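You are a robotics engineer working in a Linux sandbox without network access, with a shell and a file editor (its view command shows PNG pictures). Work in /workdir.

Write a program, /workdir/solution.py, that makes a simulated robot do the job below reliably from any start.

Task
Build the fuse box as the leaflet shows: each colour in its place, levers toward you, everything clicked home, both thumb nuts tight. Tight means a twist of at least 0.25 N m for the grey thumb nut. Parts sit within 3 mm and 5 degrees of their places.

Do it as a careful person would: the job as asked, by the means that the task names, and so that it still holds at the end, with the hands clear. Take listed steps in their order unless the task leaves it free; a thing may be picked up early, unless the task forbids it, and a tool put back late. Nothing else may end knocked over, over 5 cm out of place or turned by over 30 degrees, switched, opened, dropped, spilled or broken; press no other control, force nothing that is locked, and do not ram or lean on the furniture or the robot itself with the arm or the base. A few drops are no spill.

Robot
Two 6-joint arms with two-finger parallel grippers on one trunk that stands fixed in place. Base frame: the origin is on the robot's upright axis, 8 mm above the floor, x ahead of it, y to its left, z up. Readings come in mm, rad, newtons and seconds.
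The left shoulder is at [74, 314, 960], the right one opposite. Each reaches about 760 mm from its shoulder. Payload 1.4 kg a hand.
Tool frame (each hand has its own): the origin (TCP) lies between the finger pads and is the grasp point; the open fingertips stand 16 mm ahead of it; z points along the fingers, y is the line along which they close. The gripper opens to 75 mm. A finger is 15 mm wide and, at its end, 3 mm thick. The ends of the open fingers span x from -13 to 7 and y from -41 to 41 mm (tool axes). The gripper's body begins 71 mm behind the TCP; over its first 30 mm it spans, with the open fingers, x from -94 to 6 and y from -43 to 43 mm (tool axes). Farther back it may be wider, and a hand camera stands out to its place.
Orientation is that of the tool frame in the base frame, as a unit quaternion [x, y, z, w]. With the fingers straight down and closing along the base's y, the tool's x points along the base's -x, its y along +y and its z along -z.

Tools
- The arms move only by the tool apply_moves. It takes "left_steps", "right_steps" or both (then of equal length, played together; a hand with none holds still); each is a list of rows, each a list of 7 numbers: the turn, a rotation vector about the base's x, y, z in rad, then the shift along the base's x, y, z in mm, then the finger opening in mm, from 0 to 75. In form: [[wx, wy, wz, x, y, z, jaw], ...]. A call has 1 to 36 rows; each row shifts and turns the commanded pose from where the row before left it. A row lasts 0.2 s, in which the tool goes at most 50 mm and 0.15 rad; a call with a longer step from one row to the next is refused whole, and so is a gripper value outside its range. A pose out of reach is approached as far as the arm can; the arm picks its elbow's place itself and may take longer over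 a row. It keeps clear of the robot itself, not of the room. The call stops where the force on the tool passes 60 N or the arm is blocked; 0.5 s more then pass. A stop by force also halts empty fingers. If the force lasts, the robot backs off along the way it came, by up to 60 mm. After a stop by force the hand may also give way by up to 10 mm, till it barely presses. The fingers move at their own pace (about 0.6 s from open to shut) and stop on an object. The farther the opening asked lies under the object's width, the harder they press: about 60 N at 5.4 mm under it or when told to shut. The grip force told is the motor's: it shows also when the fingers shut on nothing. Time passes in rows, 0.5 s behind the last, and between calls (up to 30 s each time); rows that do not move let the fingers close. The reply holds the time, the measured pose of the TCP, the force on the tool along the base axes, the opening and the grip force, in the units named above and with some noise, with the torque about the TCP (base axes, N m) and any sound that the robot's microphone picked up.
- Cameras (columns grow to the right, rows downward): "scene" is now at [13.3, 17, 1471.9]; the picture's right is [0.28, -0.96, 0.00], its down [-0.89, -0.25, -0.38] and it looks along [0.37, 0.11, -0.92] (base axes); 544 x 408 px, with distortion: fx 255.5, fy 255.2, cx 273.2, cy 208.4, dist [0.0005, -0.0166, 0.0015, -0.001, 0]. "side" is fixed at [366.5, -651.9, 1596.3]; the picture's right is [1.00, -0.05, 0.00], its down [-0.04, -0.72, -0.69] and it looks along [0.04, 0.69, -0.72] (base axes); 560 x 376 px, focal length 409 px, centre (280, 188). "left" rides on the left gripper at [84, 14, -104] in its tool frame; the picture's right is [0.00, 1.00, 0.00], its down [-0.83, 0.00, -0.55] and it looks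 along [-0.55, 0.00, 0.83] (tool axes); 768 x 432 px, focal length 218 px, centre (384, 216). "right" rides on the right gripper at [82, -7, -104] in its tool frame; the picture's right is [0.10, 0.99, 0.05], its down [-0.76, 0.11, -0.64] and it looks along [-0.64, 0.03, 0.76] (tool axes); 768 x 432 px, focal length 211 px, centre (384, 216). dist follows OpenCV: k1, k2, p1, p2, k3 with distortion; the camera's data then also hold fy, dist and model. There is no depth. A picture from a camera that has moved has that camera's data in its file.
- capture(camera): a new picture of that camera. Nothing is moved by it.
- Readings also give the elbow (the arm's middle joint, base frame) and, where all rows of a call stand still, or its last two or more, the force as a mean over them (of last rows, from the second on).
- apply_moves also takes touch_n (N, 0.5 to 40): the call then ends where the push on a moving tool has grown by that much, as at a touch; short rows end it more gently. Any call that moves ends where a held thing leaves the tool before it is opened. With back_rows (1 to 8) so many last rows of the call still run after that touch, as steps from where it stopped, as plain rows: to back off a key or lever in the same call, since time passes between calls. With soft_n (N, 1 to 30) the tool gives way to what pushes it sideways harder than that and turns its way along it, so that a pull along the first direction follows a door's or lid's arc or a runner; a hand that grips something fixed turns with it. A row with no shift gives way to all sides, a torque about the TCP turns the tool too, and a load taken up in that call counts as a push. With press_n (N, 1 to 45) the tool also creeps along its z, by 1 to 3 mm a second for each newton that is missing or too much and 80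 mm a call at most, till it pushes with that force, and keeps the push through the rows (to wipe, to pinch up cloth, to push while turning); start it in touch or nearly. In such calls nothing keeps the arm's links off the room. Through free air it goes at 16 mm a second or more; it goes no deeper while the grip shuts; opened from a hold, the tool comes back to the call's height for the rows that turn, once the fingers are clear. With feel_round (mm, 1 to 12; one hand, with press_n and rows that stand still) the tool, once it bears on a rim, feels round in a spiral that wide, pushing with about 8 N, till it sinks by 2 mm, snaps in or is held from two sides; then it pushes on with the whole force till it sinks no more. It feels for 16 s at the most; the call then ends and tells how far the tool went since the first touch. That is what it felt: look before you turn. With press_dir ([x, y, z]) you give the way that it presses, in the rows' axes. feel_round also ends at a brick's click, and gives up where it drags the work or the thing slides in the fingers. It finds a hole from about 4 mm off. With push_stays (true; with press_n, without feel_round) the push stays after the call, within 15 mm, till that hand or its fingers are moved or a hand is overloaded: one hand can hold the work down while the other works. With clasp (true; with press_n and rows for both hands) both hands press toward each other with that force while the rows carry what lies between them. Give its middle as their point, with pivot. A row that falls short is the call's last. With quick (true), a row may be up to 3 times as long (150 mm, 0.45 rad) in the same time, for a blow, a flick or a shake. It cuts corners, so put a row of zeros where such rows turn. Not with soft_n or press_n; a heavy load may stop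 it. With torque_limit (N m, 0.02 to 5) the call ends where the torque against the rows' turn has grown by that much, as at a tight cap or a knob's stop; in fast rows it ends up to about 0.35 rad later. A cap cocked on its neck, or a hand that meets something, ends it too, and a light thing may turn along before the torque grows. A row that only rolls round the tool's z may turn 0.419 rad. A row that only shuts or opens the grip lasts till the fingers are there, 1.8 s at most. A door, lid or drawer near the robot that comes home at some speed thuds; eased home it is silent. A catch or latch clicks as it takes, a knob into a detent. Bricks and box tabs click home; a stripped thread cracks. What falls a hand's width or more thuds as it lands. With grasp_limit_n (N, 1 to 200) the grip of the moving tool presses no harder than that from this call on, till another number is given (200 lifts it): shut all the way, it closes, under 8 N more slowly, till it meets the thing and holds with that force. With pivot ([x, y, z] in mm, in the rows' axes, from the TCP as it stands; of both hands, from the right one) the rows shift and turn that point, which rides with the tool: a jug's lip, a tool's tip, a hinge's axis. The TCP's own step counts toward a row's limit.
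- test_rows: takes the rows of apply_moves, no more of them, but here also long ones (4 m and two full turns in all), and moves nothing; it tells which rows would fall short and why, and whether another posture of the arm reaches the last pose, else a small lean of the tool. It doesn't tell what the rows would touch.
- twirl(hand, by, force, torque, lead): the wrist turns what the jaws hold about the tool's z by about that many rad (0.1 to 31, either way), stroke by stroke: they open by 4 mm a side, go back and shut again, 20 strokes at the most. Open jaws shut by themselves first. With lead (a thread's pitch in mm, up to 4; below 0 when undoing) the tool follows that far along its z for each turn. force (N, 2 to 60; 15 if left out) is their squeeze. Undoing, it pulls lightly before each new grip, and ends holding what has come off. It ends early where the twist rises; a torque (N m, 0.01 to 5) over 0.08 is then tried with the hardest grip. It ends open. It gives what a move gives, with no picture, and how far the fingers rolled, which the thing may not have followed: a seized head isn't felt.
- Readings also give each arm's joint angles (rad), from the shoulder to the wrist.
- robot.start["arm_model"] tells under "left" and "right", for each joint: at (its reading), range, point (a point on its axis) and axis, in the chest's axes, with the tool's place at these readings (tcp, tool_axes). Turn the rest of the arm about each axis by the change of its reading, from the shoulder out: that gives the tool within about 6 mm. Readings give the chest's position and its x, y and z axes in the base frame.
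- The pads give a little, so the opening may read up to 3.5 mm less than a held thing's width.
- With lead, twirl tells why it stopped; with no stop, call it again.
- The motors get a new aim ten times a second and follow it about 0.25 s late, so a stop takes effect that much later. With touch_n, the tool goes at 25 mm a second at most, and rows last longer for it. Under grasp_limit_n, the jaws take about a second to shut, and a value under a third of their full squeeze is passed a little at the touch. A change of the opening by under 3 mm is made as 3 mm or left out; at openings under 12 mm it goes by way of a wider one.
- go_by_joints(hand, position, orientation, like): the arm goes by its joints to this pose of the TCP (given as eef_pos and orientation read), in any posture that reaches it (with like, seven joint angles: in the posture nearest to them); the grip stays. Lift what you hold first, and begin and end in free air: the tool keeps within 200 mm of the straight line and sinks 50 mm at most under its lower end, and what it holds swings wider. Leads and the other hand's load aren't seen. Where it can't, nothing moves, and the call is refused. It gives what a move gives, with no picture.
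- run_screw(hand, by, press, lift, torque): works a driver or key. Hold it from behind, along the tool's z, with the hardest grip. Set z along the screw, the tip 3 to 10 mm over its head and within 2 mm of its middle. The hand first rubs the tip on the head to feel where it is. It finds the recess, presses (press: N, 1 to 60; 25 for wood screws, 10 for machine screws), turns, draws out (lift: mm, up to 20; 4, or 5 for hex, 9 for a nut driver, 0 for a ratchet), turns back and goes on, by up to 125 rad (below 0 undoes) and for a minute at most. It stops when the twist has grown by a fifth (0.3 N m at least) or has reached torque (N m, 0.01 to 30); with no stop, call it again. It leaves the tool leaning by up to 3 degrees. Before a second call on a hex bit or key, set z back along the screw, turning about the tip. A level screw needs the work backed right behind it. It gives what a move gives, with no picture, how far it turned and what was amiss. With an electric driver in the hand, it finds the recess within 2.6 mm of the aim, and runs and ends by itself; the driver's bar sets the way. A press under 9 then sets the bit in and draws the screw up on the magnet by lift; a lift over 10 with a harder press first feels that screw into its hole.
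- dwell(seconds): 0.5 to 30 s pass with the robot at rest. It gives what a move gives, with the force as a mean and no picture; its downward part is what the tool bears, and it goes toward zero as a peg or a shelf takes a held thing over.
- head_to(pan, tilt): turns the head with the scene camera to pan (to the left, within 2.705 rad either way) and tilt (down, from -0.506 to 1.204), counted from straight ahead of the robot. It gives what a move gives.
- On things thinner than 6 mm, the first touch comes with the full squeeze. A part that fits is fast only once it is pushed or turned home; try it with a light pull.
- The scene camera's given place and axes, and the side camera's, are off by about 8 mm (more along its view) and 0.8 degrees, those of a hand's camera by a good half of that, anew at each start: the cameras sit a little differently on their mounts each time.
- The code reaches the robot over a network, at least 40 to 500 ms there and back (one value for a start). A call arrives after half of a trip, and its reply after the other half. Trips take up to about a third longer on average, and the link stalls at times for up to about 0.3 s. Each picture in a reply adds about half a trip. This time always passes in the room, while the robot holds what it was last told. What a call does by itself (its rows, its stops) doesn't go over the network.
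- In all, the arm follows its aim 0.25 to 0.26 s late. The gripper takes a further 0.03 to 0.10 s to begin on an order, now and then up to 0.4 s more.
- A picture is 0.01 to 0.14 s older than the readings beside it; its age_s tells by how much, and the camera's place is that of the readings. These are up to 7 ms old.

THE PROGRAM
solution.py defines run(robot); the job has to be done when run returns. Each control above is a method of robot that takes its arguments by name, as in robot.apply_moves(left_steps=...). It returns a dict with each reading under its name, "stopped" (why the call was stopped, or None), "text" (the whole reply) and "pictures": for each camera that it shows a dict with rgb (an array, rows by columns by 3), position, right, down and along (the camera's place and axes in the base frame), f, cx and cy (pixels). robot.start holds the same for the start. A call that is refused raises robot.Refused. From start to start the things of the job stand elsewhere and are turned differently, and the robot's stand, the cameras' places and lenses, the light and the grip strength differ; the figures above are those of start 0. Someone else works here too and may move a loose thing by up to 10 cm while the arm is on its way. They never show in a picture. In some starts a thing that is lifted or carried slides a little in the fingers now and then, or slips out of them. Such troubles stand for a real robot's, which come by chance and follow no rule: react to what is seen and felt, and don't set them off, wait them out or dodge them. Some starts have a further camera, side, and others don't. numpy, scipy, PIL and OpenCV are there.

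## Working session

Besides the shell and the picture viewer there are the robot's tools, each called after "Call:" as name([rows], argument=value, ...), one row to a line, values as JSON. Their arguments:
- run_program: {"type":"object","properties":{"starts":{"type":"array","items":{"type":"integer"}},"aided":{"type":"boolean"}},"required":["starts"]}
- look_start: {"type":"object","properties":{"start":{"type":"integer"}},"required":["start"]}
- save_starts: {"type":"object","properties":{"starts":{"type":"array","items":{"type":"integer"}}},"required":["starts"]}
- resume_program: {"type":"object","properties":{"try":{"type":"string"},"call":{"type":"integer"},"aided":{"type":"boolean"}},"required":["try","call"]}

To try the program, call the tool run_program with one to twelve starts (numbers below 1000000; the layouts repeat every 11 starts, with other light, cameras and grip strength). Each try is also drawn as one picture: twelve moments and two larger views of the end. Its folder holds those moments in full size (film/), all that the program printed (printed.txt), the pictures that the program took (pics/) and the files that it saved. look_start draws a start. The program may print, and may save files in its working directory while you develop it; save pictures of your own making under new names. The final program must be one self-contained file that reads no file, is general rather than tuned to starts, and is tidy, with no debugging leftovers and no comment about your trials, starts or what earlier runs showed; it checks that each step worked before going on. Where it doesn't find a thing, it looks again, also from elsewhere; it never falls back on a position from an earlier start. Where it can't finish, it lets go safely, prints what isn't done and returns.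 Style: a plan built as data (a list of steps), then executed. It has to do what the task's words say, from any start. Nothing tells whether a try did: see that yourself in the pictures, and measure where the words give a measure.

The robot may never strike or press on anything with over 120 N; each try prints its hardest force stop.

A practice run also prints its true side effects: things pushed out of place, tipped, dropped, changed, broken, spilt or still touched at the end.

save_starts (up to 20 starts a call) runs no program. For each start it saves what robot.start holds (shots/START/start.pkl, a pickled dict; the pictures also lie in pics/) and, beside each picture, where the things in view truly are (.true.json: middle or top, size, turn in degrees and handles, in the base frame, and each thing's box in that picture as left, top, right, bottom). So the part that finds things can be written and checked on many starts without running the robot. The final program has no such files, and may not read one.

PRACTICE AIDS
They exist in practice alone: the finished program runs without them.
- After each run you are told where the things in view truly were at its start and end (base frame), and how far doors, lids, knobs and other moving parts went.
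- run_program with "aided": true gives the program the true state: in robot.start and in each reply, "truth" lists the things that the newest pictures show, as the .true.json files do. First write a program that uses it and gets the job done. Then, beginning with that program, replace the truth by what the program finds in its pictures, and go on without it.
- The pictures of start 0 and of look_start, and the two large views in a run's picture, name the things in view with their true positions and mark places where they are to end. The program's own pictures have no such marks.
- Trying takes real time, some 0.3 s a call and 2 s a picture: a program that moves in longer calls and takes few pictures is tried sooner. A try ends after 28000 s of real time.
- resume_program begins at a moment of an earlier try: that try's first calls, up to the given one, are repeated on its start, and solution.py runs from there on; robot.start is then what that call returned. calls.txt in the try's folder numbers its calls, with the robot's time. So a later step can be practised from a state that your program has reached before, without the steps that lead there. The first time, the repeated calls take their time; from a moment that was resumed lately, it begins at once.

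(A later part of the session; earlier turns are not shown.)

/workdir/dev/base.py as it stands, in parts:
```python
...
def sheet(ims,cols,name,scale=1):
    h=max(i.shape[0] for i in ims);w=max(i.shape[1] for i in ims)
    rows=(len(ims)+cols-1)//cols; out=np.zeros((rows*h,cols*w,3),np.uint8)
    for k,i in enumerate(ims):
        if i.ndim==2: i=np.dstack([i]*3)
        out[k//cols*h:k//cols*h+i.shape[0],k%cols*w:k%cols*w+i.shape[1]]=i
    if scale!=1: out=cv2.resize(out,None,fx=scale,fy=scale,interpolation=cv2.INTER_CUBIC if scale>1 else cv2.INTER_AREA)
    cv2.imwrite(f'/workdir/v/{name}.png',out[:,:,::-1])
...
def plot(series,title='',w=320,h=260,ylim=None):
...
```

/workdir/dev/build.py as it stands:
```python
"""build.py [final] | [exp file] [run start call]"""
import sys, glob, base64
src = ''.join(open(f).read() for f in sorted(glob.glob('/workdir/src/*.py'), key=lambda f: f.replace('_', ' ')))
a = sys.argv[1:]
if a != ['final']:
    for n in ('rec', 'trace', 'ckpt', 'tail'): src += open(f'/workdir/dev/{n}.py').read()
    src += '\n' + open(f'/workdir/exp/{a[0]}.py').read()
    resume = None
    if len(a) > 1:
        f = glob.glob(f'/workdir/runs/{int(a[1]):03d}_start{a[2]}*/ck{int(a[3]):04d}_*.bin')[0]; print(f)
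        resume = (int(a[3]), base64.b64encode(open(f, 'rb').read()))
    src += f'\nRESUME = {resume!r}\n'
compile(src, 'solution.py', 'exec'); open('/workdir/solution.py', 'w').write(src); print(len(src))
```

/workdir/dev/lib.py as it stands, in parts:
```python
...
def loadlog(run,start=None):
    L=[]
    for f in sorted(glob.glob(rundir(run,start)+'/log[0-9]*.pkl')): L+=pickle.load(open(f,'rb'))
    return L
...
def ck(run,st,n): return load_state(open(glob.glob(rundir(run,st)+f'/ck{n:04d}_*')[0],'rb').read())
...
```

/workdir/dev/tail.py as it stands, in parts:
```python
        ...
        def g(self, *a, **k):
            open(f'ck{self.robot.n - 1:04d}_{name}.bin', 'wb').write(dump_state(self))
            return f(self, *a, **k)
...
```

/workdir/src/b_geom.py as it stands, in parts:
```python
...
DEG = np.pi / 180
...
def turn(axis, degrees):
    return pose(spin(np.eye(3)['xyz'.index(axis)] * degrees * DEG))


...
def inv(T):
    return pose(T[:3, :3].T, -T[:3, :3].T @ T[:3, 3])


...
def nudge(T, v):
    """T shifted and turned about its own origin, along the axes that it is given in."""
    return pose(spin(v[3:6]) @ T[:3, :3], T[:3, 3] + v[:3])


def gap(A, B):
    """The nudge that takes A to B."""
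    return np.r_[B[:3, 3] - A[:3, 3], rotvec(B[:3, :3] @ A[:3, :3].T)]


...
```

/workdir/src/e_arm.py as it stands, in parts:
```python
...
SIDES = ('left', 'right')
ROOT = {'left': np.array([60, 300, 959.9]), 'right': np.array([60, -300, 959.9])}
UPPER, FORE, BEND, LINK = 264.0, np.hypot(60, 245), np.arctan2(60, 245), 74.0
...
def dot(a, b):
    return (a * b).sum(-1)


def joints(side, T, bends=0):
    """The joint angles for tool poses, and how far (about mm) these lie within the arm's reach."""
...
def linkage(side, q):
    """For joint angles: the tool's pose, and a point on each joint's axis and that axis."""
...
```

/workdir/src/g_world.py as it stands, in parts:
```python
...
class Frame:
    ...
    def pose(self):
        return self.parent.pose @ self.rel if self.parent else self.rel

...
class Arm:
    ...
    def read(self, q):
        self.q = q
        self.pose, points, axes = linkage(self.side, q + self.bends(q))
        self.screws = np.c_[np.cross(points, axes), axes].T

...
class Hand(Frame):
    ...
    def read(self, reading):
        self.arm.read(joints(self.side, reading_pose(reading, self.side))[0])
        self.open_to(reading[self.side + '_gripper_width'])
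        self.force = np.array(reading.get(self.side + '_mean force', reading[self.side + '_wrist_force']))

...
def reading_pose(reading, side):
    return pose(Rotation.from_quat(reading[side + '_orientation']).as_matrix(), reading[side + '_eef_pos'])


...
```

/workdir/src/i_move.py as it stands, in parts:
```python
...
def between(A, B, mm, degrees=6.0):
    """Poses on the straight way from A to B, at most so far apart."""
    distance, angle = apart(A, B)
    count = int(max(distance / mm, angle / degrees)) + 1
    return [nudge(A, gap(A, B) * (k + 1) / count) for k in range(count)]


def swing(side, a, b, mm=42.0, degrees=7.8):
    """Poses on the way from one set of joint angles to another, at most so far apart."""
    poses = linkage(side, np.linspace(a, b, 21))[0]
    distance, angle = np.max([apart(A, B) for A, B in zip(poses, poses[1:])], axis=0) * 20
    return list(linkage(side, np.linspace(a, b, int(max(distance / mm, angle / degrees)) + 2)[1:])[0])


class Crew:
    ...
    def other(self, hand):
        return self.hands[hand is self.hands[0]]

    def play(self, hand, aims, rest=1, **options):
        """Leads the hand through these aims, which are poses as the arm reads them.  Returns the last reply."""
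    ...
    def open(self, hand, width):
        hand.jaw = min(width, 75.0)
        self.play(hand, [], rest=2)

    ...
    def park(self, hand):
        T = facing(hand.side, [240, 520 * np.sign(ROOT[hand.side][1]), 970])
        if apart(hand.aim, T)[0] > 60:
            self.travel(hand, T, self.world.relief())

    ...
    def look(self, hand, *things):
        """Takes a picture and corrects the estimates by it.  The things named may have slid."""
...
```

```bash
cd /workdir && cat > /tmp/t.py <<'E'
ims=[]
for st in (4,9):
  M=loadlog(11,st); D={e['n']:e for e in M}; O=pickle.load(open(f'/workdir/dev/rf11_{st}.pkl','rb'))
  F=ck(11,st,41); first=[e for e in M if 'things' in e][0]; K=first['things'][0][1]@inv(F.world.board.pose)
  print({tuple(np.round(e['r']['chest position'])) for e in M if 'chest position' in e['r']})
  for h in SIDES:
    H=F.world.hands[h]; H.rel=np.eye(4); X=[]
    for o in O:
        if o['h']!=h or o['sup']<.3 or abs(o['F'][2])>4 or o['cnt']<500: continue
        H.arm.read(o['q']); g=gap(K@H.pose,o['cam']@inv(H.camera.rel)); R=turn('z',o['q'][0]/DEG)[:3,:3]; X.append(np.r_[o['q'],g[:3]@R,g[3:]@R/DEG,o['n']])
    X=np.array(X)
    for j,nm in enumerate(['rad','tan','z','roll','pitch','yaw']): ims.append(plot([(X[:,2],X[:,6+j])],f'{st}{h[0]} {nm}'))
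    if st==4 and h=='right': print(X[X[:,-1]>300][:,[12,0,2,5,6,7,8,9,10,11]].round(2))
sheet(ims,6,'a')
E
./q "$(cat /tmp/t.py)"
```

```text
{(np.float64(0.0), np.float64(-0.0), np.float64(960.0)), (np.float64(-1.0), np.float64(0.0), np.float64(960.0))}
[[310.     1.12   1.44  -1.08   1.39  -0.9    0.03  -0.09   0.02   0.14]
 [312.     1.11   1.45  -1.09   1.3   -0.77  -0.11  -0.1    0.08   0.21]
 [314.     1.1    1.48  -1.09   1.18  -1.17   0.21  -0.11   0.14   0.16]
 [319.     1.11   1.46  -1.09   1.34  -1.65  -0.5   -0.1    0.11   0.06]
 [321.     0.52   0.42   1.98  -7.39  -3.92  -4.53  -0.4    0.48  -1.  ]
 [331.     0.53   0.82   1.98  -0.27   0.49  -1.15  -0.41  -0.08  -0.17]
 [339.     0.54   0.6    2.    -4.49  -5.78  -2.49  -0.21   0.19  -0.67]
 [340.     0.54   0.6    2.    -4.51  -5.8   -2.5   -0.19   0.17  -0.67]
 [349.     0.55   0.54   2.    -5.82  -4.99  -2.61   0.     0.07  -0.42]
 [373.     1.11   1.43  -1.08   0.61  -1.46   0.72  -0.09   0.19  -0.06]
 [375.     1.11   1.44  -1.08   0.72  -1.57   0.89  -0.05   0.2   -0.05]
 [377.     1.11   1.49  -1.08   0.67  -1.54   0.72  -0.     0.3    0.04]
 [382.     1.11   1.46  -1.09  -1.12  -2.96  -0.11   0.11   0.08   0.18]
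 [384.     0.49   0.48   1.95  -7.2   -6.71  -3.96   0.2    0.18  -0.61]
 [394.     0.49   0.79   1.94  -1.7   -0.98  -0.4   -0.14  -0.33   0.14]]
{(np.float64(-0.0), np.float64(-0.0), np.float64(960.0)), (np.float64(-1.0), np.float64(-0.0), np.float64(960.0))}
```

View /workdir/v/a.png

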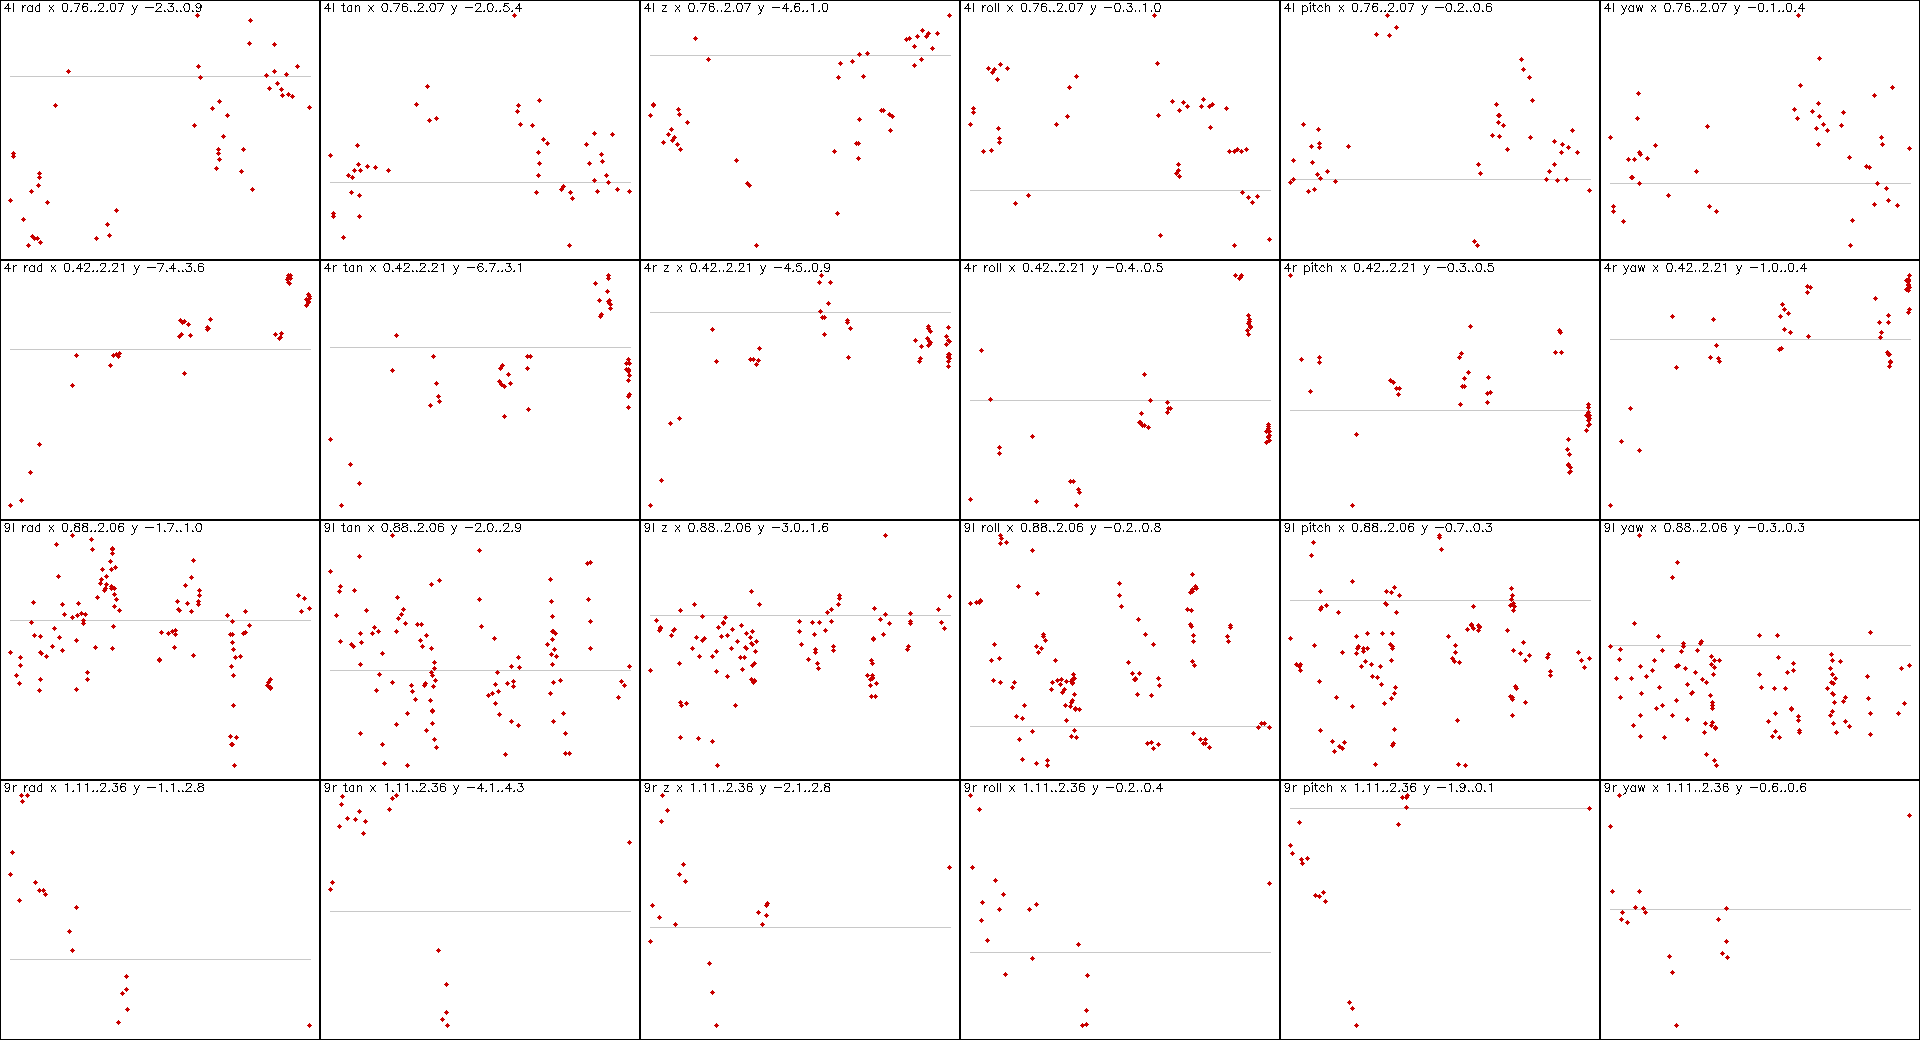

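```bash
cd /workdir && cat > /tmp/t.py <<'E'
for st in (4,9):
  L=loadlog(11,st); aim={h:reading_pose(L[0]['r'],h) for h in SIDES}; X={h:[] for h in SIDES}
  for e in L[1:]:
    if e['name']!='apply_moves': continue
    for h in SIDES:
        if h+'_steps' in e['kw']:
            for r in e['kw'][h+'_steps']: aim[h]=nudge(aim[h],np.roll(r[:6],3))
            r=e['r']; q=joints(h,reading_pose(r,h))[0]; T,P,A=linkage(h,q)
            F=np.array(r.get(h+'_mean force',r[h+'_wrist_force'])); M=np.array(r[h+'_ft_torque'])
            if q[2]>.85: X[h].append((joints(h,aim[h])[0]-q, dot(A,np.cross(T[:3,3]-P,F)/1000+M)))
  for h in SIDES:
    Z=np.array(X[h]); out=[]
    for j in range(6):
        k,c=np.polyfit(Z[:,1,j],Z[:,0,j]/DEG,1); out.append(f'{k:.3f} {c:.2f} ({np.std(Z[:,0,j]/DEG-k*Z[:,1,j]):.2f})')
    print(st,h,out)
E
./q "$(cat /tmp/t.py)"; cat > exp/e2.py <<'E'
def experiment(F):
    W=F.world
    for h in F.hands:
        F.park(F.other(h))
        d=W.base.pose[:3,3]-ROOT[h.side]; a=np.arctan2(d[1],d[0])
        def Q(e):
            s=1.22-np.arctan2(FORE*np.sin(e-BEND),UPPER+FORE*np.cos(e-BEND)); return np.array([a,s,e,2.95-s-e,1.57,0])
        F.play(h,swing(h.side,joints(h.side,h.aim)[0],Q(1.5)))
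        for e in (1.5,1.2,1.05,.95,.85,.75,.65,.55,.45,.33,.55,.7,.85,1.1):
            F.play(h,between(h.aim,linkage(h.side,Q(e))[0],20),rest=2); F.look(h)
E
python3 dev/build.py e2
```

```text
4 left ['-0.010 -0.02 (0.14)', '-0.090 -0.02 (0.34)', '-0.085 0.17 (0.57)', '-0.073 -0.30 (0.61)', '-2.015 0.04 (0.38)', '-0.174 -0.04 (0.21)']
4 right ['-0.173 0.03 (0.15)', '-0.153 0.08 (0.28)', '-0.090 -0.14 (0.41)', '-0.192 -0.16 (0.88)', '-3.483 0.05 (0.52)', '-0.057 0.23 (0.28)']
9 left ['-0.128 0.03 (0.12)', '-0.128 0.24 (0.25)', '-0.128 -0.11 (0.45)', '-0.227 -0.30 (0.92)', '-2.392 0.01 (0.42)', '-0.362 -0.01 (0.25)']
9 right ['-0.129 -0.06 (0.13)', '-0.108 0.17 (0.27)', '-0.045 -0.29 (0.41)', '-0.199 0.19 (0.46)', '-0.748 -0.05 (0.39)', '-0.120 -0.09 (0.28)']
107833
```

Call:
run_program(starts=[4,7])

```text
start 4: the program ran to its end; ended at 220 s after 100 calls; force stops 0; side effects: none; picture: runs/012_start4/film.png
truly, at the start (base frame, mm): cable grommet middle [471.0, -320.0, 762.0], turned 45.0 degrees; cable grommet middle [336.0, -155.0, 753.0], turned -12.0 degrees; brown comb busbar middle [644.0, 41.0, 767.0], turned -82.0 degrees; blue comb busbar middle [693.0, 48.0, 767.0], turned -82.0 degrees; fuse box cover middle [655.0, -222.0, 782.0], turned 104.0 degrees; green earth bar middle [483.0, -197.0, 761.0], turned 83.0 degrees; residual current switch middle [647.0, 361.0, 770.0], turned 117.0 degrees; twenty amp breaker middle [536.0, 300.0, 788.0], turned 72.0 degrees; sixteen amp breaker middle [436.0, 228.0, 788.0], turned -65.0 degrees; ten amp breaker middle [538.0, 208.0, 787.0], turned -85.0 degrees; sixteen amp breaker middle [439.0, 174.0, 788.0], turned 111.0 degrees; twenty amp breaker middle [397.0, 378.0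, 788.0], turned -17.0 degrees; ten amp breaker middle [412.0, 291.0, 787.0], turned 138.0 degrees; sixteen amp breaker middle [556.0, 242.0, 788.0], turned 88.0 degrees; two amp breaker middle [508.0, 347.0, 787.0], turned -92.0 degrees; night rate contactor middle [534.0, 417.0, 762.0], turned 150.0 degrees
truly, at the end (base frame, mm): cable grommet middle [471.0, -320.0, 762.0], turned 45.0 degrees; cable grommet middle [336.0, -155.0, 753.0], turned -12.0 degrees; brown comb busbar middle [644.0, 41.0, 767.0], turned -82.0 degrees; blue comb busbar middle [693.0, 48.0, 767.0], turned -82.0 degrees; fuse box cover middle [655.0, -222.0, 782.0], turned 104.0 degrees; green earth bar middle [483.0, -197.0, 761.0], turned 83.0 degrees; residual current switch middle [647.0, 361.0, 770.0], turned 117.0 degrees; twenty amp breaker middle [536.0, 300.0, 788.0], turned 72.0 degrees; sixteen amp breaker middle [436.0, 228.0, 788.0], turned -65.0 degrees; ten amp breaker middle [538.0, 208.0, 787.0], turned -85.0 degrees; sixteen amp breaker middle [439.0, 174.0, 788.0], turned 111.0 degrees; twenty amp breaker middle [397.0, 378.0, 788.0], turned -17.0 degrees; ten amp breaker middle [412.0, 291.0, 787.0], turned 138.0 degrees; sixteen amp breaker middle [556.0, 242.0, 788.0], turned 88.0 degrees; two amp breaker middle [508.0, 347.0, 787.0], turned -92.0 degrees; night rate contactor middle [534.0, 417.0, 762.0], turned 150.0 degrees
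missing ['earth bar'] scale 0.984
calls 101 cpu 49

start 7: the program ran to its end; ended at 204 s after 100 calls; force stops 0; side effects: none; picture: runs/012_start7/film.png
truly, at the start (base frame, mm): cable grommet middle [393.0, -257.0, 753.0], turned -164.0 degrees; cable grommet middle [483.0, -413.0, 745.0], turned 161.0 degrees; brown comb busbar middle [599.0, 19.0, 758.0], turned -88.0 degrees; blue comb busbar middle [698.0, -106.0, 739.0], turned 92.0 degrees; fuse box cover middle [582.0, -243.0, 773.0], turned 95.0 degrees; green earth bar middle [384.0, -212.0, 750.0], turned 44.0 degrees; residual current switch middle [609.0, 402.0, 761.0], turned 106.0 degrees; twenty amp breaker middle [406.0, 241.0, 779.0], turned 79.0 degrees; sixteen amp breaker middle [399.0, 332.0, 778.0], turned 107.0 degrees; ten amp breaker middle [416.0, 380.0, 778.0], turned 107.0 degrees; sixteen amp breaker middle [533.0, 232.0, 778.0], turned -88.0 degrees; twenty amp breaker middle [408.0, 278.0, 779.0], turned -88.0 degrees; ten amp breaker middle [412.0, 168.0, 778.0], turned -93.0 degrees; sixteen amp breaker middle [534.0, 266.0, 778.0], turned 90.0 degrees; two amp breaker middle [509.0, 190.0, 777.0], turned -71.0 degrees; night rate contactor middle [527.0, 329.0, 777.0], turned -72.0 degrees
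truly, at the end (base frame, mm): cable grommet middle [393.0, -257.0, 753.0], turned -164.0 degrees; cable grommet middle [483.0, -413.0, 745.0], turned 161.0 degrees; brown comb busbar middle [599.0, 19.0, 758.0], turned -88.0 degrees; blue comb busbar middle [698.0, -106.0, 739.0], turned 92.0 degrees; fuse box cover middle [582.0, -243.0, 773.0], turned 95.0 degrees; green earth bar middle [384.0, -212.0, 750.0], turned 44.0 degrees; residual current switch middle [609.0, 402.0, 761.0], turned 106.0 degrees; twenty amp breaker middle [406.0, 241.0, 779.0], turned 79.0 degrees; sixteen amp breaker middle [399.0, 332.0, 778.0], turned 107.0 degrees; ten amp breaker middle [416.0, 380.0, 778.0], turned 107.0 degrees; sixteen amp breaker middle [533.0, 232.0, 778.0], turned -88.0 degrees; twenty amp breaker middle [408.0, 278.0, 779.0], turned -88.0 degrees; ten amp breaker middle [412.0, 168.0, 778.0], turned -93.0 degrees; sixteen amp breaker middle [534.0, 266.0, 778.0], turned 90.0 degrees; two amp breaker middle [509.0, 190.0, 777.0], turned -71.0 degrees; night rate contactor middle [527.0, 329.0, 777.0], turned -72.0 degrees
missing [] scale 0.959
calls 101 cpu 45
```

```bash
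cd /workdir && OMP_NUM_THREADS=1 python3 dev/refit.py 12 7 & cd /workdir; OMP_NUM_THREADS=1 python3 dev/refit.py 12 4; wait; cat > /tmp/t.py <<'E'
for st in (4,7):
  M=loadlog(12,st); D={e['n']:e for e in M}; O=pickle.load(open(f'/workdir/dev/rf12_{st}.pkl','rb'))
  F=ck(12,st,41); first=[e for e in M if 'things' in e][0]; K=first['things'][0][1]@inv(F.world.board.pose)
  for h in SIDES:
    H=F.world.hands[h]; H.rel=np.eye(4); X=[]
    for o in O:
        if o['h']!=h: continue
        H.arm.read(o['q']); g=gap(K@H.pose,o['cam']@inv(H.camera.rel)); R=turn('z',o['q'][0]/DEG)[:3,:3]; X.append(np.r_[o['q'][2],g[:3]@R,g[3:]@R/DEG,o['sup']])
    print(st,h,H.arm.errors[:6]/DEG); print(np.array(X).round(2).T)
E
./q "$(cat /tmp/t.py)"
```

```text
4 left [-1.735 -0.585  0.767 -2.017 -1.082 -4.161]
[[ 1.49  1.19  1.03  0.94  0.83  0.74  0.64  0.52  0.42  0.37  0.57  0.7   0.84  1.09]
 [-1.41 -1.29 -1.6  -1.44 -1.71 -2.   -2.07 -2.44 -2.12 -1.71 -2.46 -1.84 -1.6  -1.25]
 [-0.83 -1.25 -1.42 -1.48 -1.33 -1.02 -1.49 -1.2  -1.23 -1.97 -0.95 -0.86 -0.86 -1.16]
 [ 0.22 -0.64 -1.   -1.22 -1.42 -1.44 -1.66 -1.82 -2.92 -4.32 -2.42 -2.09 -1.94 -1.58]
 [ 0.4   0.4   0.39  0.39  0.42  0.41  0.42  0.41  0.36  0.34  0.41  0.4   0.4   0.38]
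 [ 0.4   0.34  0.33  0.31  0.3   0.31  0.28  0.29  0.37  0.56  0.36  0.33  0.32  0.36]
 [-0.03 -0.01 -0.   -0.02 -0.02  0.02 -0.03  0.   -0.02 -0.16 -0.01  0.02  0.   -0.03]
 [ 0.52  0.5   0.53  0.54  0.55  0.55  0.55  0.54  0.54  0.54  0.55  0.55  0.55  0.54]]
4 right [-0.946 -0.285  0.898  1.735  1.809 -0.294]
[[  1.51   1.21   1.06   0.95   0.83   0.75   0.66   0.54   0.46   0.33   0.53   0.69   0.82   1.08]
 [ -0.8   -1.35  -1.64  -1.77  -2.41  -2.76  -3.67  -6.48  -8.63 -11.17  -7.1   -3.35  -2.62  -1.81]
 [  0.83   0.94   0.8    0.92   0.23  -0.17   0.41  -0.81  -2.77  -3.83  -3.76  -1.32  -1.23  -0.63]
 [  0.39   0.55   0.5    0.26   0.23  -0.03  -0.45  -1.6   -2.41  -3.7   -2.23  -0.76  -0.58  -0.17]
 [  0.09   0.1    0.06   0.07   0.07   0.04   0.06   0.08   0.11   0.13   0.07   0.01   0.02   0.01]
 [  0.16   0.17   0.17   0.17   0.15   0.13   0.18   0.33   0.47   0.59   0.45   0.22   0.22   0.24]
 [  0.17   0.13   0.14   0.12   0.06   0.     0.03  -0.31  -0.57  -0.85  -0.66  -0.16  -0.15  -0.12]
 [  0.54   0.53   0.52   0.52   0.53   0.53   0.53   0.53   0.54   0.53   0.54   0.53   0.53   0.53]]
7 left [ 2.589 -0.623  0.641  0.932  2.244  3.424]
[[ 1.51  1.22  1.06  0.95  0.86  0.76  0.66  0.57  0.44  0.4   0.57  0.7   0.85  1.09]
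 [-0.99 -1.14 -1.27 -1.49 -1.68 -1.86 -2.07 -2.51 -3.67 -4.26 -2.64 -2.01 -1.7  -1.32]
 [ 0.29  0.19  0.28  0.01 -0.34  0.01 -0.1  -0.98 -0.72 -1.3  -1.03 -1.24 -0.85 -0.66]
 [-0.06 -0.21 -0.49 -0.56 -0.72 -0.71 -0.94 -0.74 -1.23 -1.64 -1.33 -1.59 -1.09 -1.12]
 [ 0.27  0.27  0.3   0.27  0.29  0.29  0.27  0.29  0.29  0.28  0.28  0.28  0.26  0.26]
 [ 0.22  0.15  0.16  0.16  0.16  0.16  0.16  0.14  0.14  0.17  0.2   0.24  0.24  0.22]
 [-0.06 -0.06 -0.03 -0.05 -0.09 -0.05 -0.03 -0.12 -0.07 -0.12 -0.13 -0.14 -0.14 -0.12]
 [ 0.53  0.53  0.52  0.51  0.52  0.52  0.51  0.51  0.51  0.51  0.51  0.51  0.52  0.51]]
7 right [ 1.771 -1.68   0.48  -3.023 -0.47  -0.565]
[[ 1.49  1.2   1.05  0.95  0.84  0.75  0.66  0.56  0.49  0.36  0.53  0.68  0.84  1.1 ]
 [-0.95 -1.49 -1.98 -2.43 -2.48 -2.92 -1.68 -0.04  1.4   3.14  0.68 -1.43 -2.68 -1.86]
 [-0.34 -1.71 -0.66 -0.76 -0.39 -1.55 -2.5  -3.13 -4.08 -6.12 -5.66 -3.7  -2.14 -1.6 ]
 [ 0.02 -0.18 -0.38 -0.55 -0.65 -0.92 -1.98 -3.02 -3.94 -4.88 -3.88 -1.91 -1.28 -0.68]
 [ 0.09  0.1   0.08  0.06  0.06  0.08  0.15  0.22  0.27  0.31  0.21  0.09  0.03  0.02]
 [ 0.29  0.18  0.19  0.16  0.19  0.19  0.3   0.44  0.55  0.66  0.52  0.36  0.24  0.25]
 [ 0.21  0.05  0.16  0.16  0.18  0.08  0.05  0.09 -0.01 -0.13 -0.22 -0.11 -0.01 -0.  ]
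 [ 0.56  0.54  0.54  0.54  0.53  0.53  0.52  0.51  0.51  0.5   0.5   0.52  0.54  0.54]]
```

```bash
cd /workdir && wc -l src/*.py dev/*.py exp/*.py && cat src/a_head.py src/b_geom.py
```

```text
    19 src/a_head.py
   159 src/b_geom.py
    65 src/c2_kinds.py
   131 src/c_models.py
   237 src/d_see.py
    65 src/e_arm.py
   213 src/f_find.py
   291 src/g_world.py
   331 src/h_plan.py
   270 src/i_move.py
   229 src/j_work.py
    37 src/k_job.py
    45 dev/ba.py
    51 dev/base.py
    13 dev/build.py
    31 dev/bundle.py
     4 dev/cache9.py
    21 dev/cal9.py
    14 dev/ckpt.py
    28 dev/col9.py
    22 dev/data8.py
    47 dev/det8.py
    37 dev/det9.py
    12 dev/ed.py
    25 dev/find0.py
    51 dev/fit.py
    64 dev/fit8.py
    30 dev/init8.py
    19 dev/kin.py
    81 dev/lib.py
    34 dev/lib_old.py
    52 dev/mock.py
    65 dev/models0.py
     1 dev/q.py
    22 dev/rec.py
    29 dev/refit.py
     6 dev/runmock.py
    25 dev/simple.py
    37 dev/simple2.py
    33 dev/tail.py
    19 dev/trace.py
     4 exp/e1.py
    10 exp/e2.py
  2979 total
"""Builds the fuse box shown on the leaflet with a two-armed robot.

Every thing is known as a solid model.  Models are drawn as a camera would see them and fitted
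to the edges in its pictures, which gives the things' poses and corrects the arms' own readings.
The job is a list of steps (PLAN).  For each step a route of grasps is searched that brings the
part from where it lies to its place; the route is carried out by sight and touch, and checked.

Lengths are in mm.  A pose is a 4 x 4 matrix in the robot's base frame.
"""
import itertools
from dataclasses import dataclass, field
from functools import cache, cached_property

import cv2
import numpy as np
from scipy.ndimage import gaussian_filter
from scipy.spatial.distance import cdist
from scipy.spatial.transform import Rotation


# --------------------------------------------------------------------------------------------
# Poses and solids
# --------------------------------------------------------------------------------------------

UP = np.array([0.0, 0.0, 1.0])
DEG = np.pi / 180


def unit(v):
    return v / np.maximum(np.linalg.norm(v, axis=-1, keepdims=True), 1e-12)


def pose(R=None, p=(0, 0, 0)):
    T = np.eye(4)
    T[:3, 3] = p
    if R is not None:
        T[:3, :3] = R
    return T


def shift(x, y=None, z=None):
    return pose(p=x if y is None else (x, y, z))


def spin(vector):
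    return cv2.Rodrigues(np.asarray(vector, float))[0]


def turn(axis, degrees):
    return pose(spin(np.eye(3)['xyz'.index(axis)] * degrees * DEG))


def twist(v):
    """The pose of a shift (first three numbers) and a rotation vector (last three)."""
    return pose(spin(v[3:6]), v[:3])


def rotvec(R):
    return Rotation.from_matrix(R[:3, :3]).as_rotvec()


def inv(T):
    return pose(T[:3, :3].T, -T[:3, :3].T @ T[:3, 3])


def apply(T, points):
    return np.asarray(points, float) @ T[:3, :3].T + T[:3, 3]


def nudge(T, v):
    """T shifted and turned about its own origin, along the axes that it is given in."""
    return pose(spin(v[3:6]) @ T[:3, :3], T[:3, 3] + v[:3])


def gap(A, B):
    """The nudge that takes A to B."""
    return np.r_[B[:3, 3] - A[:3, 3], rotvec(B[:3, :3] @ A[:3, :3].T)]


def apart(A, B):
    """Distance in mm and angle in degrees between two poses."""
    v = gap(A, B)
    return np.linalg.norm(v[:3]), np.linalg.norm(v[3:]) / DEG


def screws(T):
    """Turns a small twist in T's own axes into a motion of all space: (shift of the origin, turn)."""
    R = T[:3, :3]
    return np.block([[R, np.cross(T[:3, 3], R.T).T], [0 * R, R]])


def span(a):
    """A range, given as a pair or as its half width."""
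    return (-a, a) if np.isscalar(a) else (min(a), max(a))


def oblong(x, y, z):
    (x0, x1), (y0, y1) = span(x), span(y)
    return np.array([[x0, y0, z], [x1, y0, z], [x1, y1, z], [x0, y1, z]], float)


def block(x, y, z, paint):
    """A solid is a pair of like rings of corners, and a paint."""
    return oblong(x, y, span(z)[0]), oblong(x, y, span(z)[1]), paint


def decal(x, y, z, paint):
    return block(x, y, (z, z + 0.06), paint)


def drum(x, y, radius, z, paint, sides=16):
    a = np.arange(sides) * 2 * np.pi / sides
    radius *= 2 / (1 + np.cos(np.pi / sides))
    ring = np.c_[x + radius * np.cos(a), y + radius * np.sin(a), np.zeros(sides)]
    return ring + z[0] * UP, ring + z[1] * UP, paint


def moved(T, solids):
    return [(apply(T, a), apply(T, b), paint) for a, b, paint in solids]


class Shape:
    """A rigid union of convex solids, with its faces (outward planes) and edges."""

    def __init__(self, solids, scale=1.0):
        self.solids = [(a * scale, b * scale, paint) for a, b, paint in solids]
        corners, planes, edges, paints = [], [], [], []
        self.first_corner, self.first_face = [0], [0]
        for low, high, paint in self.solids:
            n, c, f = len(low), self.first_corner[-1], self.first_face[-1]
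            i, j = np.arange(n), (np.arange(n) + 1) % n
            cap = np.cross(low[1] - low[0], low[2] - low[1])
            normal = unit(np.vstack([np.cross(low[j] - low, high - low), cap, cap]))
            on = np.vstack([low, low[0], high[0]])
            middle = (low + high).mean(0) / 2
            normal *= np.sign(((on - middle) * normal).sum(1))[:, None]
            planes.append(np.c_[normal, -(normal * on).sum(1)])
            corners += [low, high]
            edges += [np.c_[c + i, c + j, f + i, np.full(n, f + n)],
                      np.c_[c + n + i, c + n + j, f + i, np.full(n, f + n + 1)],
                      np.c_[c + j, c + n + j, f + i, f + j]]
            paints += [PAINT[paint]] * (n + 2)
            self.first_corner.append(c + 2 * n)
            self.first_face.append(f + n + 2)
        self.corners, self.planes, self.edges = np.vstack(corners), np.vstack(planes), np.vstack(edges)
        self.paints = np.array(paints)
        self.low, self.high = self.corners.min(0), self.corners.max(0)
        self.middle = (self.low + self.high) / 2
        self.radius = np.linalg.norm(self.high - self.middle)
        lows = np.minimum.reduceat(self.corners, self.first_corner[:-1])
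        highs = np.maximum.reduceat(self.corners, self.first_corner[:-1])
        thick = (highs - lows).min(1) > 0.5
        self.boxes = ((lows + highs)[thick] / 2, (highs - lows)[thick] / 2)

    def depth(self, points):
        """How far points lie inside the shape (below zero: about how far outside)."""
        heights = points @ self.planes[:, :3].T + self.planes[:, 3]
        return -np.maximum.reduceat(heights, self.first_face[:-1], axis=-1).min(-1)

    @cached_property
    def dots(self):
        """Matt points on the outside, with normals and paints.  Rare paints get more than their share."""
        found = []
        for (low, high, _), first in zip(self.solids, self.first_face):
            n = len(low)
            faces = [np.array([low[i], low[(i + 1) % n], high[(i + 1) % n], high[i]]) for i in range(n)]
            for f, ring in enumerate(faces + [low, high], first):
                found += [(ring[[0, i, i + 1]], f) for i in range(1, len(ring) - 1)]
        corners, face = map(np.array, zip(*found))
        area = np.linalg.norm(np.cross(corners[:, 1] - corners[:, 0], corners[:, 2] - corners[:, 0]), axis=1)
        odds = area / np.bincount(self.paints[face], area)[self.paints[face]] ** 0.7
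        odds *= ~np.isin(self.paints[face], SHINY)
        chance = np.random.default_rng(0)
        pick = chance.choice(len(face), 600, p=odds / odds.sum())
        points = np.einsum('nk,nkc->nc', chance.dirichlet([1, 1, 1], 600), corners[pick])
        normals = self.planes[face[pick], :3]
        keep = np.flatnonzero(self.depth(points + 0.03 * normals) < 0)[:240]
        return points[keep], normals[keep], self.paints[face[pick]][keep]
```

```bash
cd /workdir && cat src/c_models.py src/c2_kinds.py
```

```text
# --------------------------------------------------------------------------------------------
# Models.  Each part is given as it stands in the finished box: x to the right, y away, z up.
# --------------------------------------------------------------------------------------------

PAINTS = dict(
    unknown=(130, 130, 130), white=(214, 214, 212), table=(104, 126, 107), wood=(182, 161, 131),
    oak=(125, 92, 66), mat=(58, 60, 64), steel=(172, 175, 183), grey=(162, 165, 171),
    slate=(122, 126, 132), ink=(75, 74, 72), black=(56, 57, 58), hand=(65, 64, 62),
    brass=(185, 162, 90), copper=(165, 105, 70), brown=(114, 78, 63), red=(180, 76, 78),
    blue=(80, 112, 178), yellow=(210, 180, 72), green=(78, 132, 84), orange=(218, 130, 76),
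    fir=(70, 122, 68))
PAINT = {name: number for number, name in enumerate(PAINTS)}
SHINY = [PAINT['brass'], PAINT['steel']]

ROW = ['red', 'blue', 'yellow', 'blue', 'red', 'yellow', 'blue', 'green', 'orange']
PITCH = 17.4
BOARD_X, BOARD_Y, BOARD_Z, TABLE_Z = 415.2, (-106, 202.2), -2.8, -11.1
STUD_X, STUD_Y, STUD_TOP = 108.3, 55.6, 78.3
EARTH_Y = -60.7


def table_model():
    outline = np.array([[-640, -360, 0], [565, -360, 0], [565, 85, 0], [190, 420, 0], [-640, 420, 0]], float)
    return [(outline - 30 * UP, outline + TABLE_Z * UP, 'table')]


def leaflet_model(half, paint):
    return moved(turn('x', -30), [block(half, (0, 2), (0, 1.414 * half), paint)])


def trunk_model():
    return [block((0, 180), 420, (800, 905), 'hand'), block((0, 130), 230, (800, 1500), 'hand')]


def board_model():
    holders = [block((k * 53.5, k * 68.2), (y + j * 1.9, y + j * 5.3), (BOARD_Z, 7.9), 'oak')
               for k in (-1, 1) for j in (-1, 1) for y in (133.5, 183.6)]
    return [block(BOARD_X, BOARD_Y, (TABLE_Z, BOARD_Z), 'wood'), block(139.9, 96.1, (BOARD_Z, -1.8), 'mat')] + holders


def base_model():
    walls = (5, 22.3)
    solids = [block(123.79, 81.89, (-1.8, 5), 'white'), block(123.8, (-81.9, -78), walls, 'white'),
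              block(29.4, (78, 81.9), walls, 'white'), block(96.4, 16.8, (10.4, 11.4), 'steel'),
              block(53.7, (EARTH_Y - 5.9, EARTH_Y + 5.9), (5, 15.8), 'grey')]
    for k in (-1, 1):
        solids += [block((k * 119.9, k * 123.8), 78, walls, 'white'),
                   block((k * 57.5, k * 123.8), (78, 81.9), walls, 'white'),
                   block((k * 96.4, k * 103.5), 18.7, (5, 25.7), 'grey'),
                   block((k * 53.7, k * 58), (EARTH_Y - 7.4, EARTH_Y + 7.4), (5, 25.6), 'grey'),
                   drum(k * STUD_X, STUD_Y, 6.7, (5, 62.3), 'white'),
                   drum(k * STUD_X, STUD_Y, 2.3, (62.3, STUD_TOP), 'brass', 8)]
        solids += [block((k * 38.9, k * 47.9), (EARTH_Y + j * 6.4, EARTH_Y + j * 8.8), (5, 21.8), 'grey')
                   for j in (-1, 1)]
        solids += [decal((x - 0.63, x + 0.63), (k * 24.8, k * 40.9), 7.2, 'ink') for x in np.arange(-3.5, 5) * PITCH]
    return solids + [decal((x - 7.5, x + 7.5), 2.7, 11.4, 'black') for x in np.arange(-3, 4) * 28.95]


def housing(half, colour, pocket):
    """The body that all devices on the rail share; `pocket` is where the busbars' teeth go in."""
    solids = [block(half, 43.5, (5.2, 42.6), 'white'), block(half, 21.6, (42.6, 64), 'white'),
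              decal(half, (3, 21.6), 64, colour), block(half, (21.6, 21.66), (56.4, 64), colour)]
    for k in (-1, 1):
        solids.append(block(half, (k * 17.3, k * 43.5), (0, 5.2), 'white'))
        if pocket is not None:
            solids.append(decal((pocket - 3.8, pocket + 3.8), (k * 37.6, k * 40.5), 42.6, 'black'))
    return solids


def breaker_model(colour, lever_top):
    return housing(8.35, colour, None if colour == 'orange' else 0) + [
        decal(6.3, (-16.3, -2), 64, 'black'), block(5.4, (-15, -9), (64, lever_top), colour)]


def switch_model():
    return housing(17, 'black', PITCH / 2) + [
        decal(6.3, (-16.3, -2), 64, 'black'), block(5.4, (-15, -9), (64, 71.3), 'black'),
        block((9.4, 15.2), (-15, -6.5), (64, 66), 'yellow')]


def busbar_model(colour):
    teeth = [block((x - 2.7, x + 2.7), 0.65, (-8, 0), 'copper') for x in np.arange(-4, 5) * PITCH]
    return [block(77.9, 2.75, (0, 10.5), colour)] + teeth


def earth_model():
    return [block(53, 5.5, (0, 10.7), 'fir'), block(48.4, 3.9, (10.7, 15), 'brass')]


def grommet_model():
    return [block(13.7, 2.9, (0, 16.1), 'black')] + [block(17.2, (k * 2.9, k * 5.6), (0, 16.2), 'black')
                                                     for k in (-1, 1)]


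def strip_model():
    fields = [(-5.5, -3.5, 'ink')] + [(i - 3.5, i - 2.5, colour) for i, colour in enumerate(ROW)]
    return [block(95.7, 7.7, (0, 9.8), 'white')] + [
        decal((a * PITCH + 1.1, b * PITCH - 1.1), (1.3, 6.6), 9.8, colour) for a, b, colour in fields]


def nut_model():
    return [drum(0, 0, 13, (6.3, 17), 'slate'), drum(0, 0, 8, (0, 6.3), 'slate', 12),
            drum(0, 0, 2.6, (17, 17.06), 'black', 8)]


def cover_model():
    solids, top, rim = [], (40, 42.9), (42.9, 45.7)
    for k in (-1, 1):
        solids += [block(124, (k * 21.8, k * 81.9), top, 'white'), block((k * 95.7, k * 124), 21.8, top, 'white'),
                   block(124, (k * 79, k * 81.9), (0, 40), 'white'), block((k * 121, k * 124), 79, (0, 40), 'white'),
                   block((k * 109.2, k * 119.5), (-38.1, 12.7), (42.9, 57), 'grey'),
                   block(98.8, (-46.6 + k * 8, -46.6 + k * 10.8), rim, 'white'),
                   block((k * 96, k * 98.8), (-54.6, -38.6), rim, 'white'),
                   drum(k * STUD_X, STUD_Y, 3.9, (42.9, 42.96), 'ink', 8)]
    return solids


def fingers_model(opening, levels):
    """The fingers between some of their cross sections, which are counted from the tip."""
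    sections = [(14.8, (-5.9, 5.8), 0.1, 2.4), (1.8, (-17.5, 7.6), 0.15, 3.4), (-16, (-32.4, 7.6), 1, 7.2),
                (-40, (-51.5, 8.4), 1.9, 16.5), (-64, (-76, 8.4), 3, 25)]
    rings = {k: [oblong(x, (k * (opening / 2 + inner), k * (opening / 2 + outer)), z)
                 for z, x, inner, outer in sections] for k in (-1, 1)}
    return [(ring[i + 1], ring[i], 'hand') for ring in rings.values() for i in levels]


def palm_model(opening):
    return fingers_model(opening, [3]) + [block((-94, 8), 45, (-92, -62), 'hand'),
                                          drum(-44, 0, 29, (-195, -92), 'hand')]


@dataclass
class Patch:
    """A box on a part whose two sides along `axis` can be pinched."""
    axis: str
    x: object
    y: object
    z: object
    cost: float = 0.0
    slant: float = 0.0      # degrees by which the closing line may be off that axis at first


@dataclass
class Kind:
    solids: list
    count: int = 1
    paints: tuple = ()      # the colours that it is sought by
    rests: tuple = ()       # the ways in which it can lie, upright first
    twins: tuple = ()       # the turns that leave it as it was
    patches: tuple = ()
    heft: float = 0.01      # cost for each mm that it is held off its middle
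    lays: tuple = ()        # the ways in which it is safely laid down, if not all of them


UPRIGHT = (np.eye(4),)
HALF_TURN = UPRIGHT + (turn('z', 180),)
ROLLED = UPRIGHT + (turn('x', 90), turn('x', 180))


def device_kind(solids, count, paint, half):
    patches = [Patch('y', half, 21.6, (42.6, 64)), Patch('x', half, 21.6, (40, 64), 0.5),
               Patch('x', half, 43.5, (5, 42.6), 1)]
    patches += [Patch('z', half, (k * 21.6, k * 43.5), (0, 42.6), 1) for k in (-1, 1)]
    return Kind(solids, count, (paint,), UPRIGHT + (turn('y', 90), turn('y', -90)), UPRIGHT, patches, 0.02)


def busbar_kind(colour):
    teeth = np.arange(-4, 5) * PITCH
    patches = [Patch('y', 77.9, 2.75, (0, 10.5), 0, 20)]
    patches += [Patch('z', (x - 6, x + 6), 2.75, (-8, 10.5), 1, 10) for x in teeth[[0, 1, 7, 8]]]
    patches += [Patch('x', (x - 2.7, x + PITCH + 2.7), 2.75, (-9, 0), 4) for x in teeth[[0, 3, 7]]]
    return Kind(busbar_model(colour), 1, (colour,), ROLLED, HALF_TURN, patches, lays=(turn('x', 90), turn('x', -90)))


KINDS = {
    'board': Kind(board_model()),
    'base': Kind(base_model()),
    'cover': Kind(cover_model(), 1, ('white',), UPRIGHT, UPRIGHT,
                  [Patch('x', (k * 109.2, k * 119.5), (-38.1, 12.7), (42.9, 57)) for k in (-1, 1)], 0.03),
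    'strip': Kind(strip_model(), 1, ('red', 'yellow'), ROLLED[:2] + (turn('x', -90),), UPRIGHT,
                  [Patch('y', 95.7, 7.7, (0, 9.8)), Patch('y', 95.7, 7.7, (3, 9.8)), Patch('z', 95.7, 7.7, (0, 9.8))]),
    **{colour: device_kind(breaker_model(colour, top), ROW.count(colour), colour, 8.35)
       for colour, top in dict(blue=69.6, red=70.6, yellow=68.6, green=67.6, orange=66.7).items()},
    'blue busbar': busbar_kind('blue'),
    'brown busbar': busbar_kind('brown'),
    'earth bar': Kind(earth_model(), 1, ('fir',), ROLLED, HALF_TURN,
                      [Patch('y', 53, 5.5, (0, 10.7)), Patch('z', 48.4, 5.5, (0, 15))]),
    'grommet': Kind(grommet_model(), 2, ('black',), ROLLED[:2],
                    HALF_TURN + tuple(shift(0, 0, 16.2) @ turn(axis, 180) for axis in 'xy'),
                    [Patch(axis, 17.2, 5.6, (0, 16.2), cost) for axis, cost in dict(y=0, x=1.5, z=1).items()]),
    'switch': device_kind(switch_model(), 1, 'white', 17),
    'nut': Kind(nut_model(), 2, ('slate',), ROLLED[::2], tuple(turn('z', a) for a in range(0, 360, 30)),
                [Patch('y', 7, 13, (6.3, 17))], 0.1),
}
```

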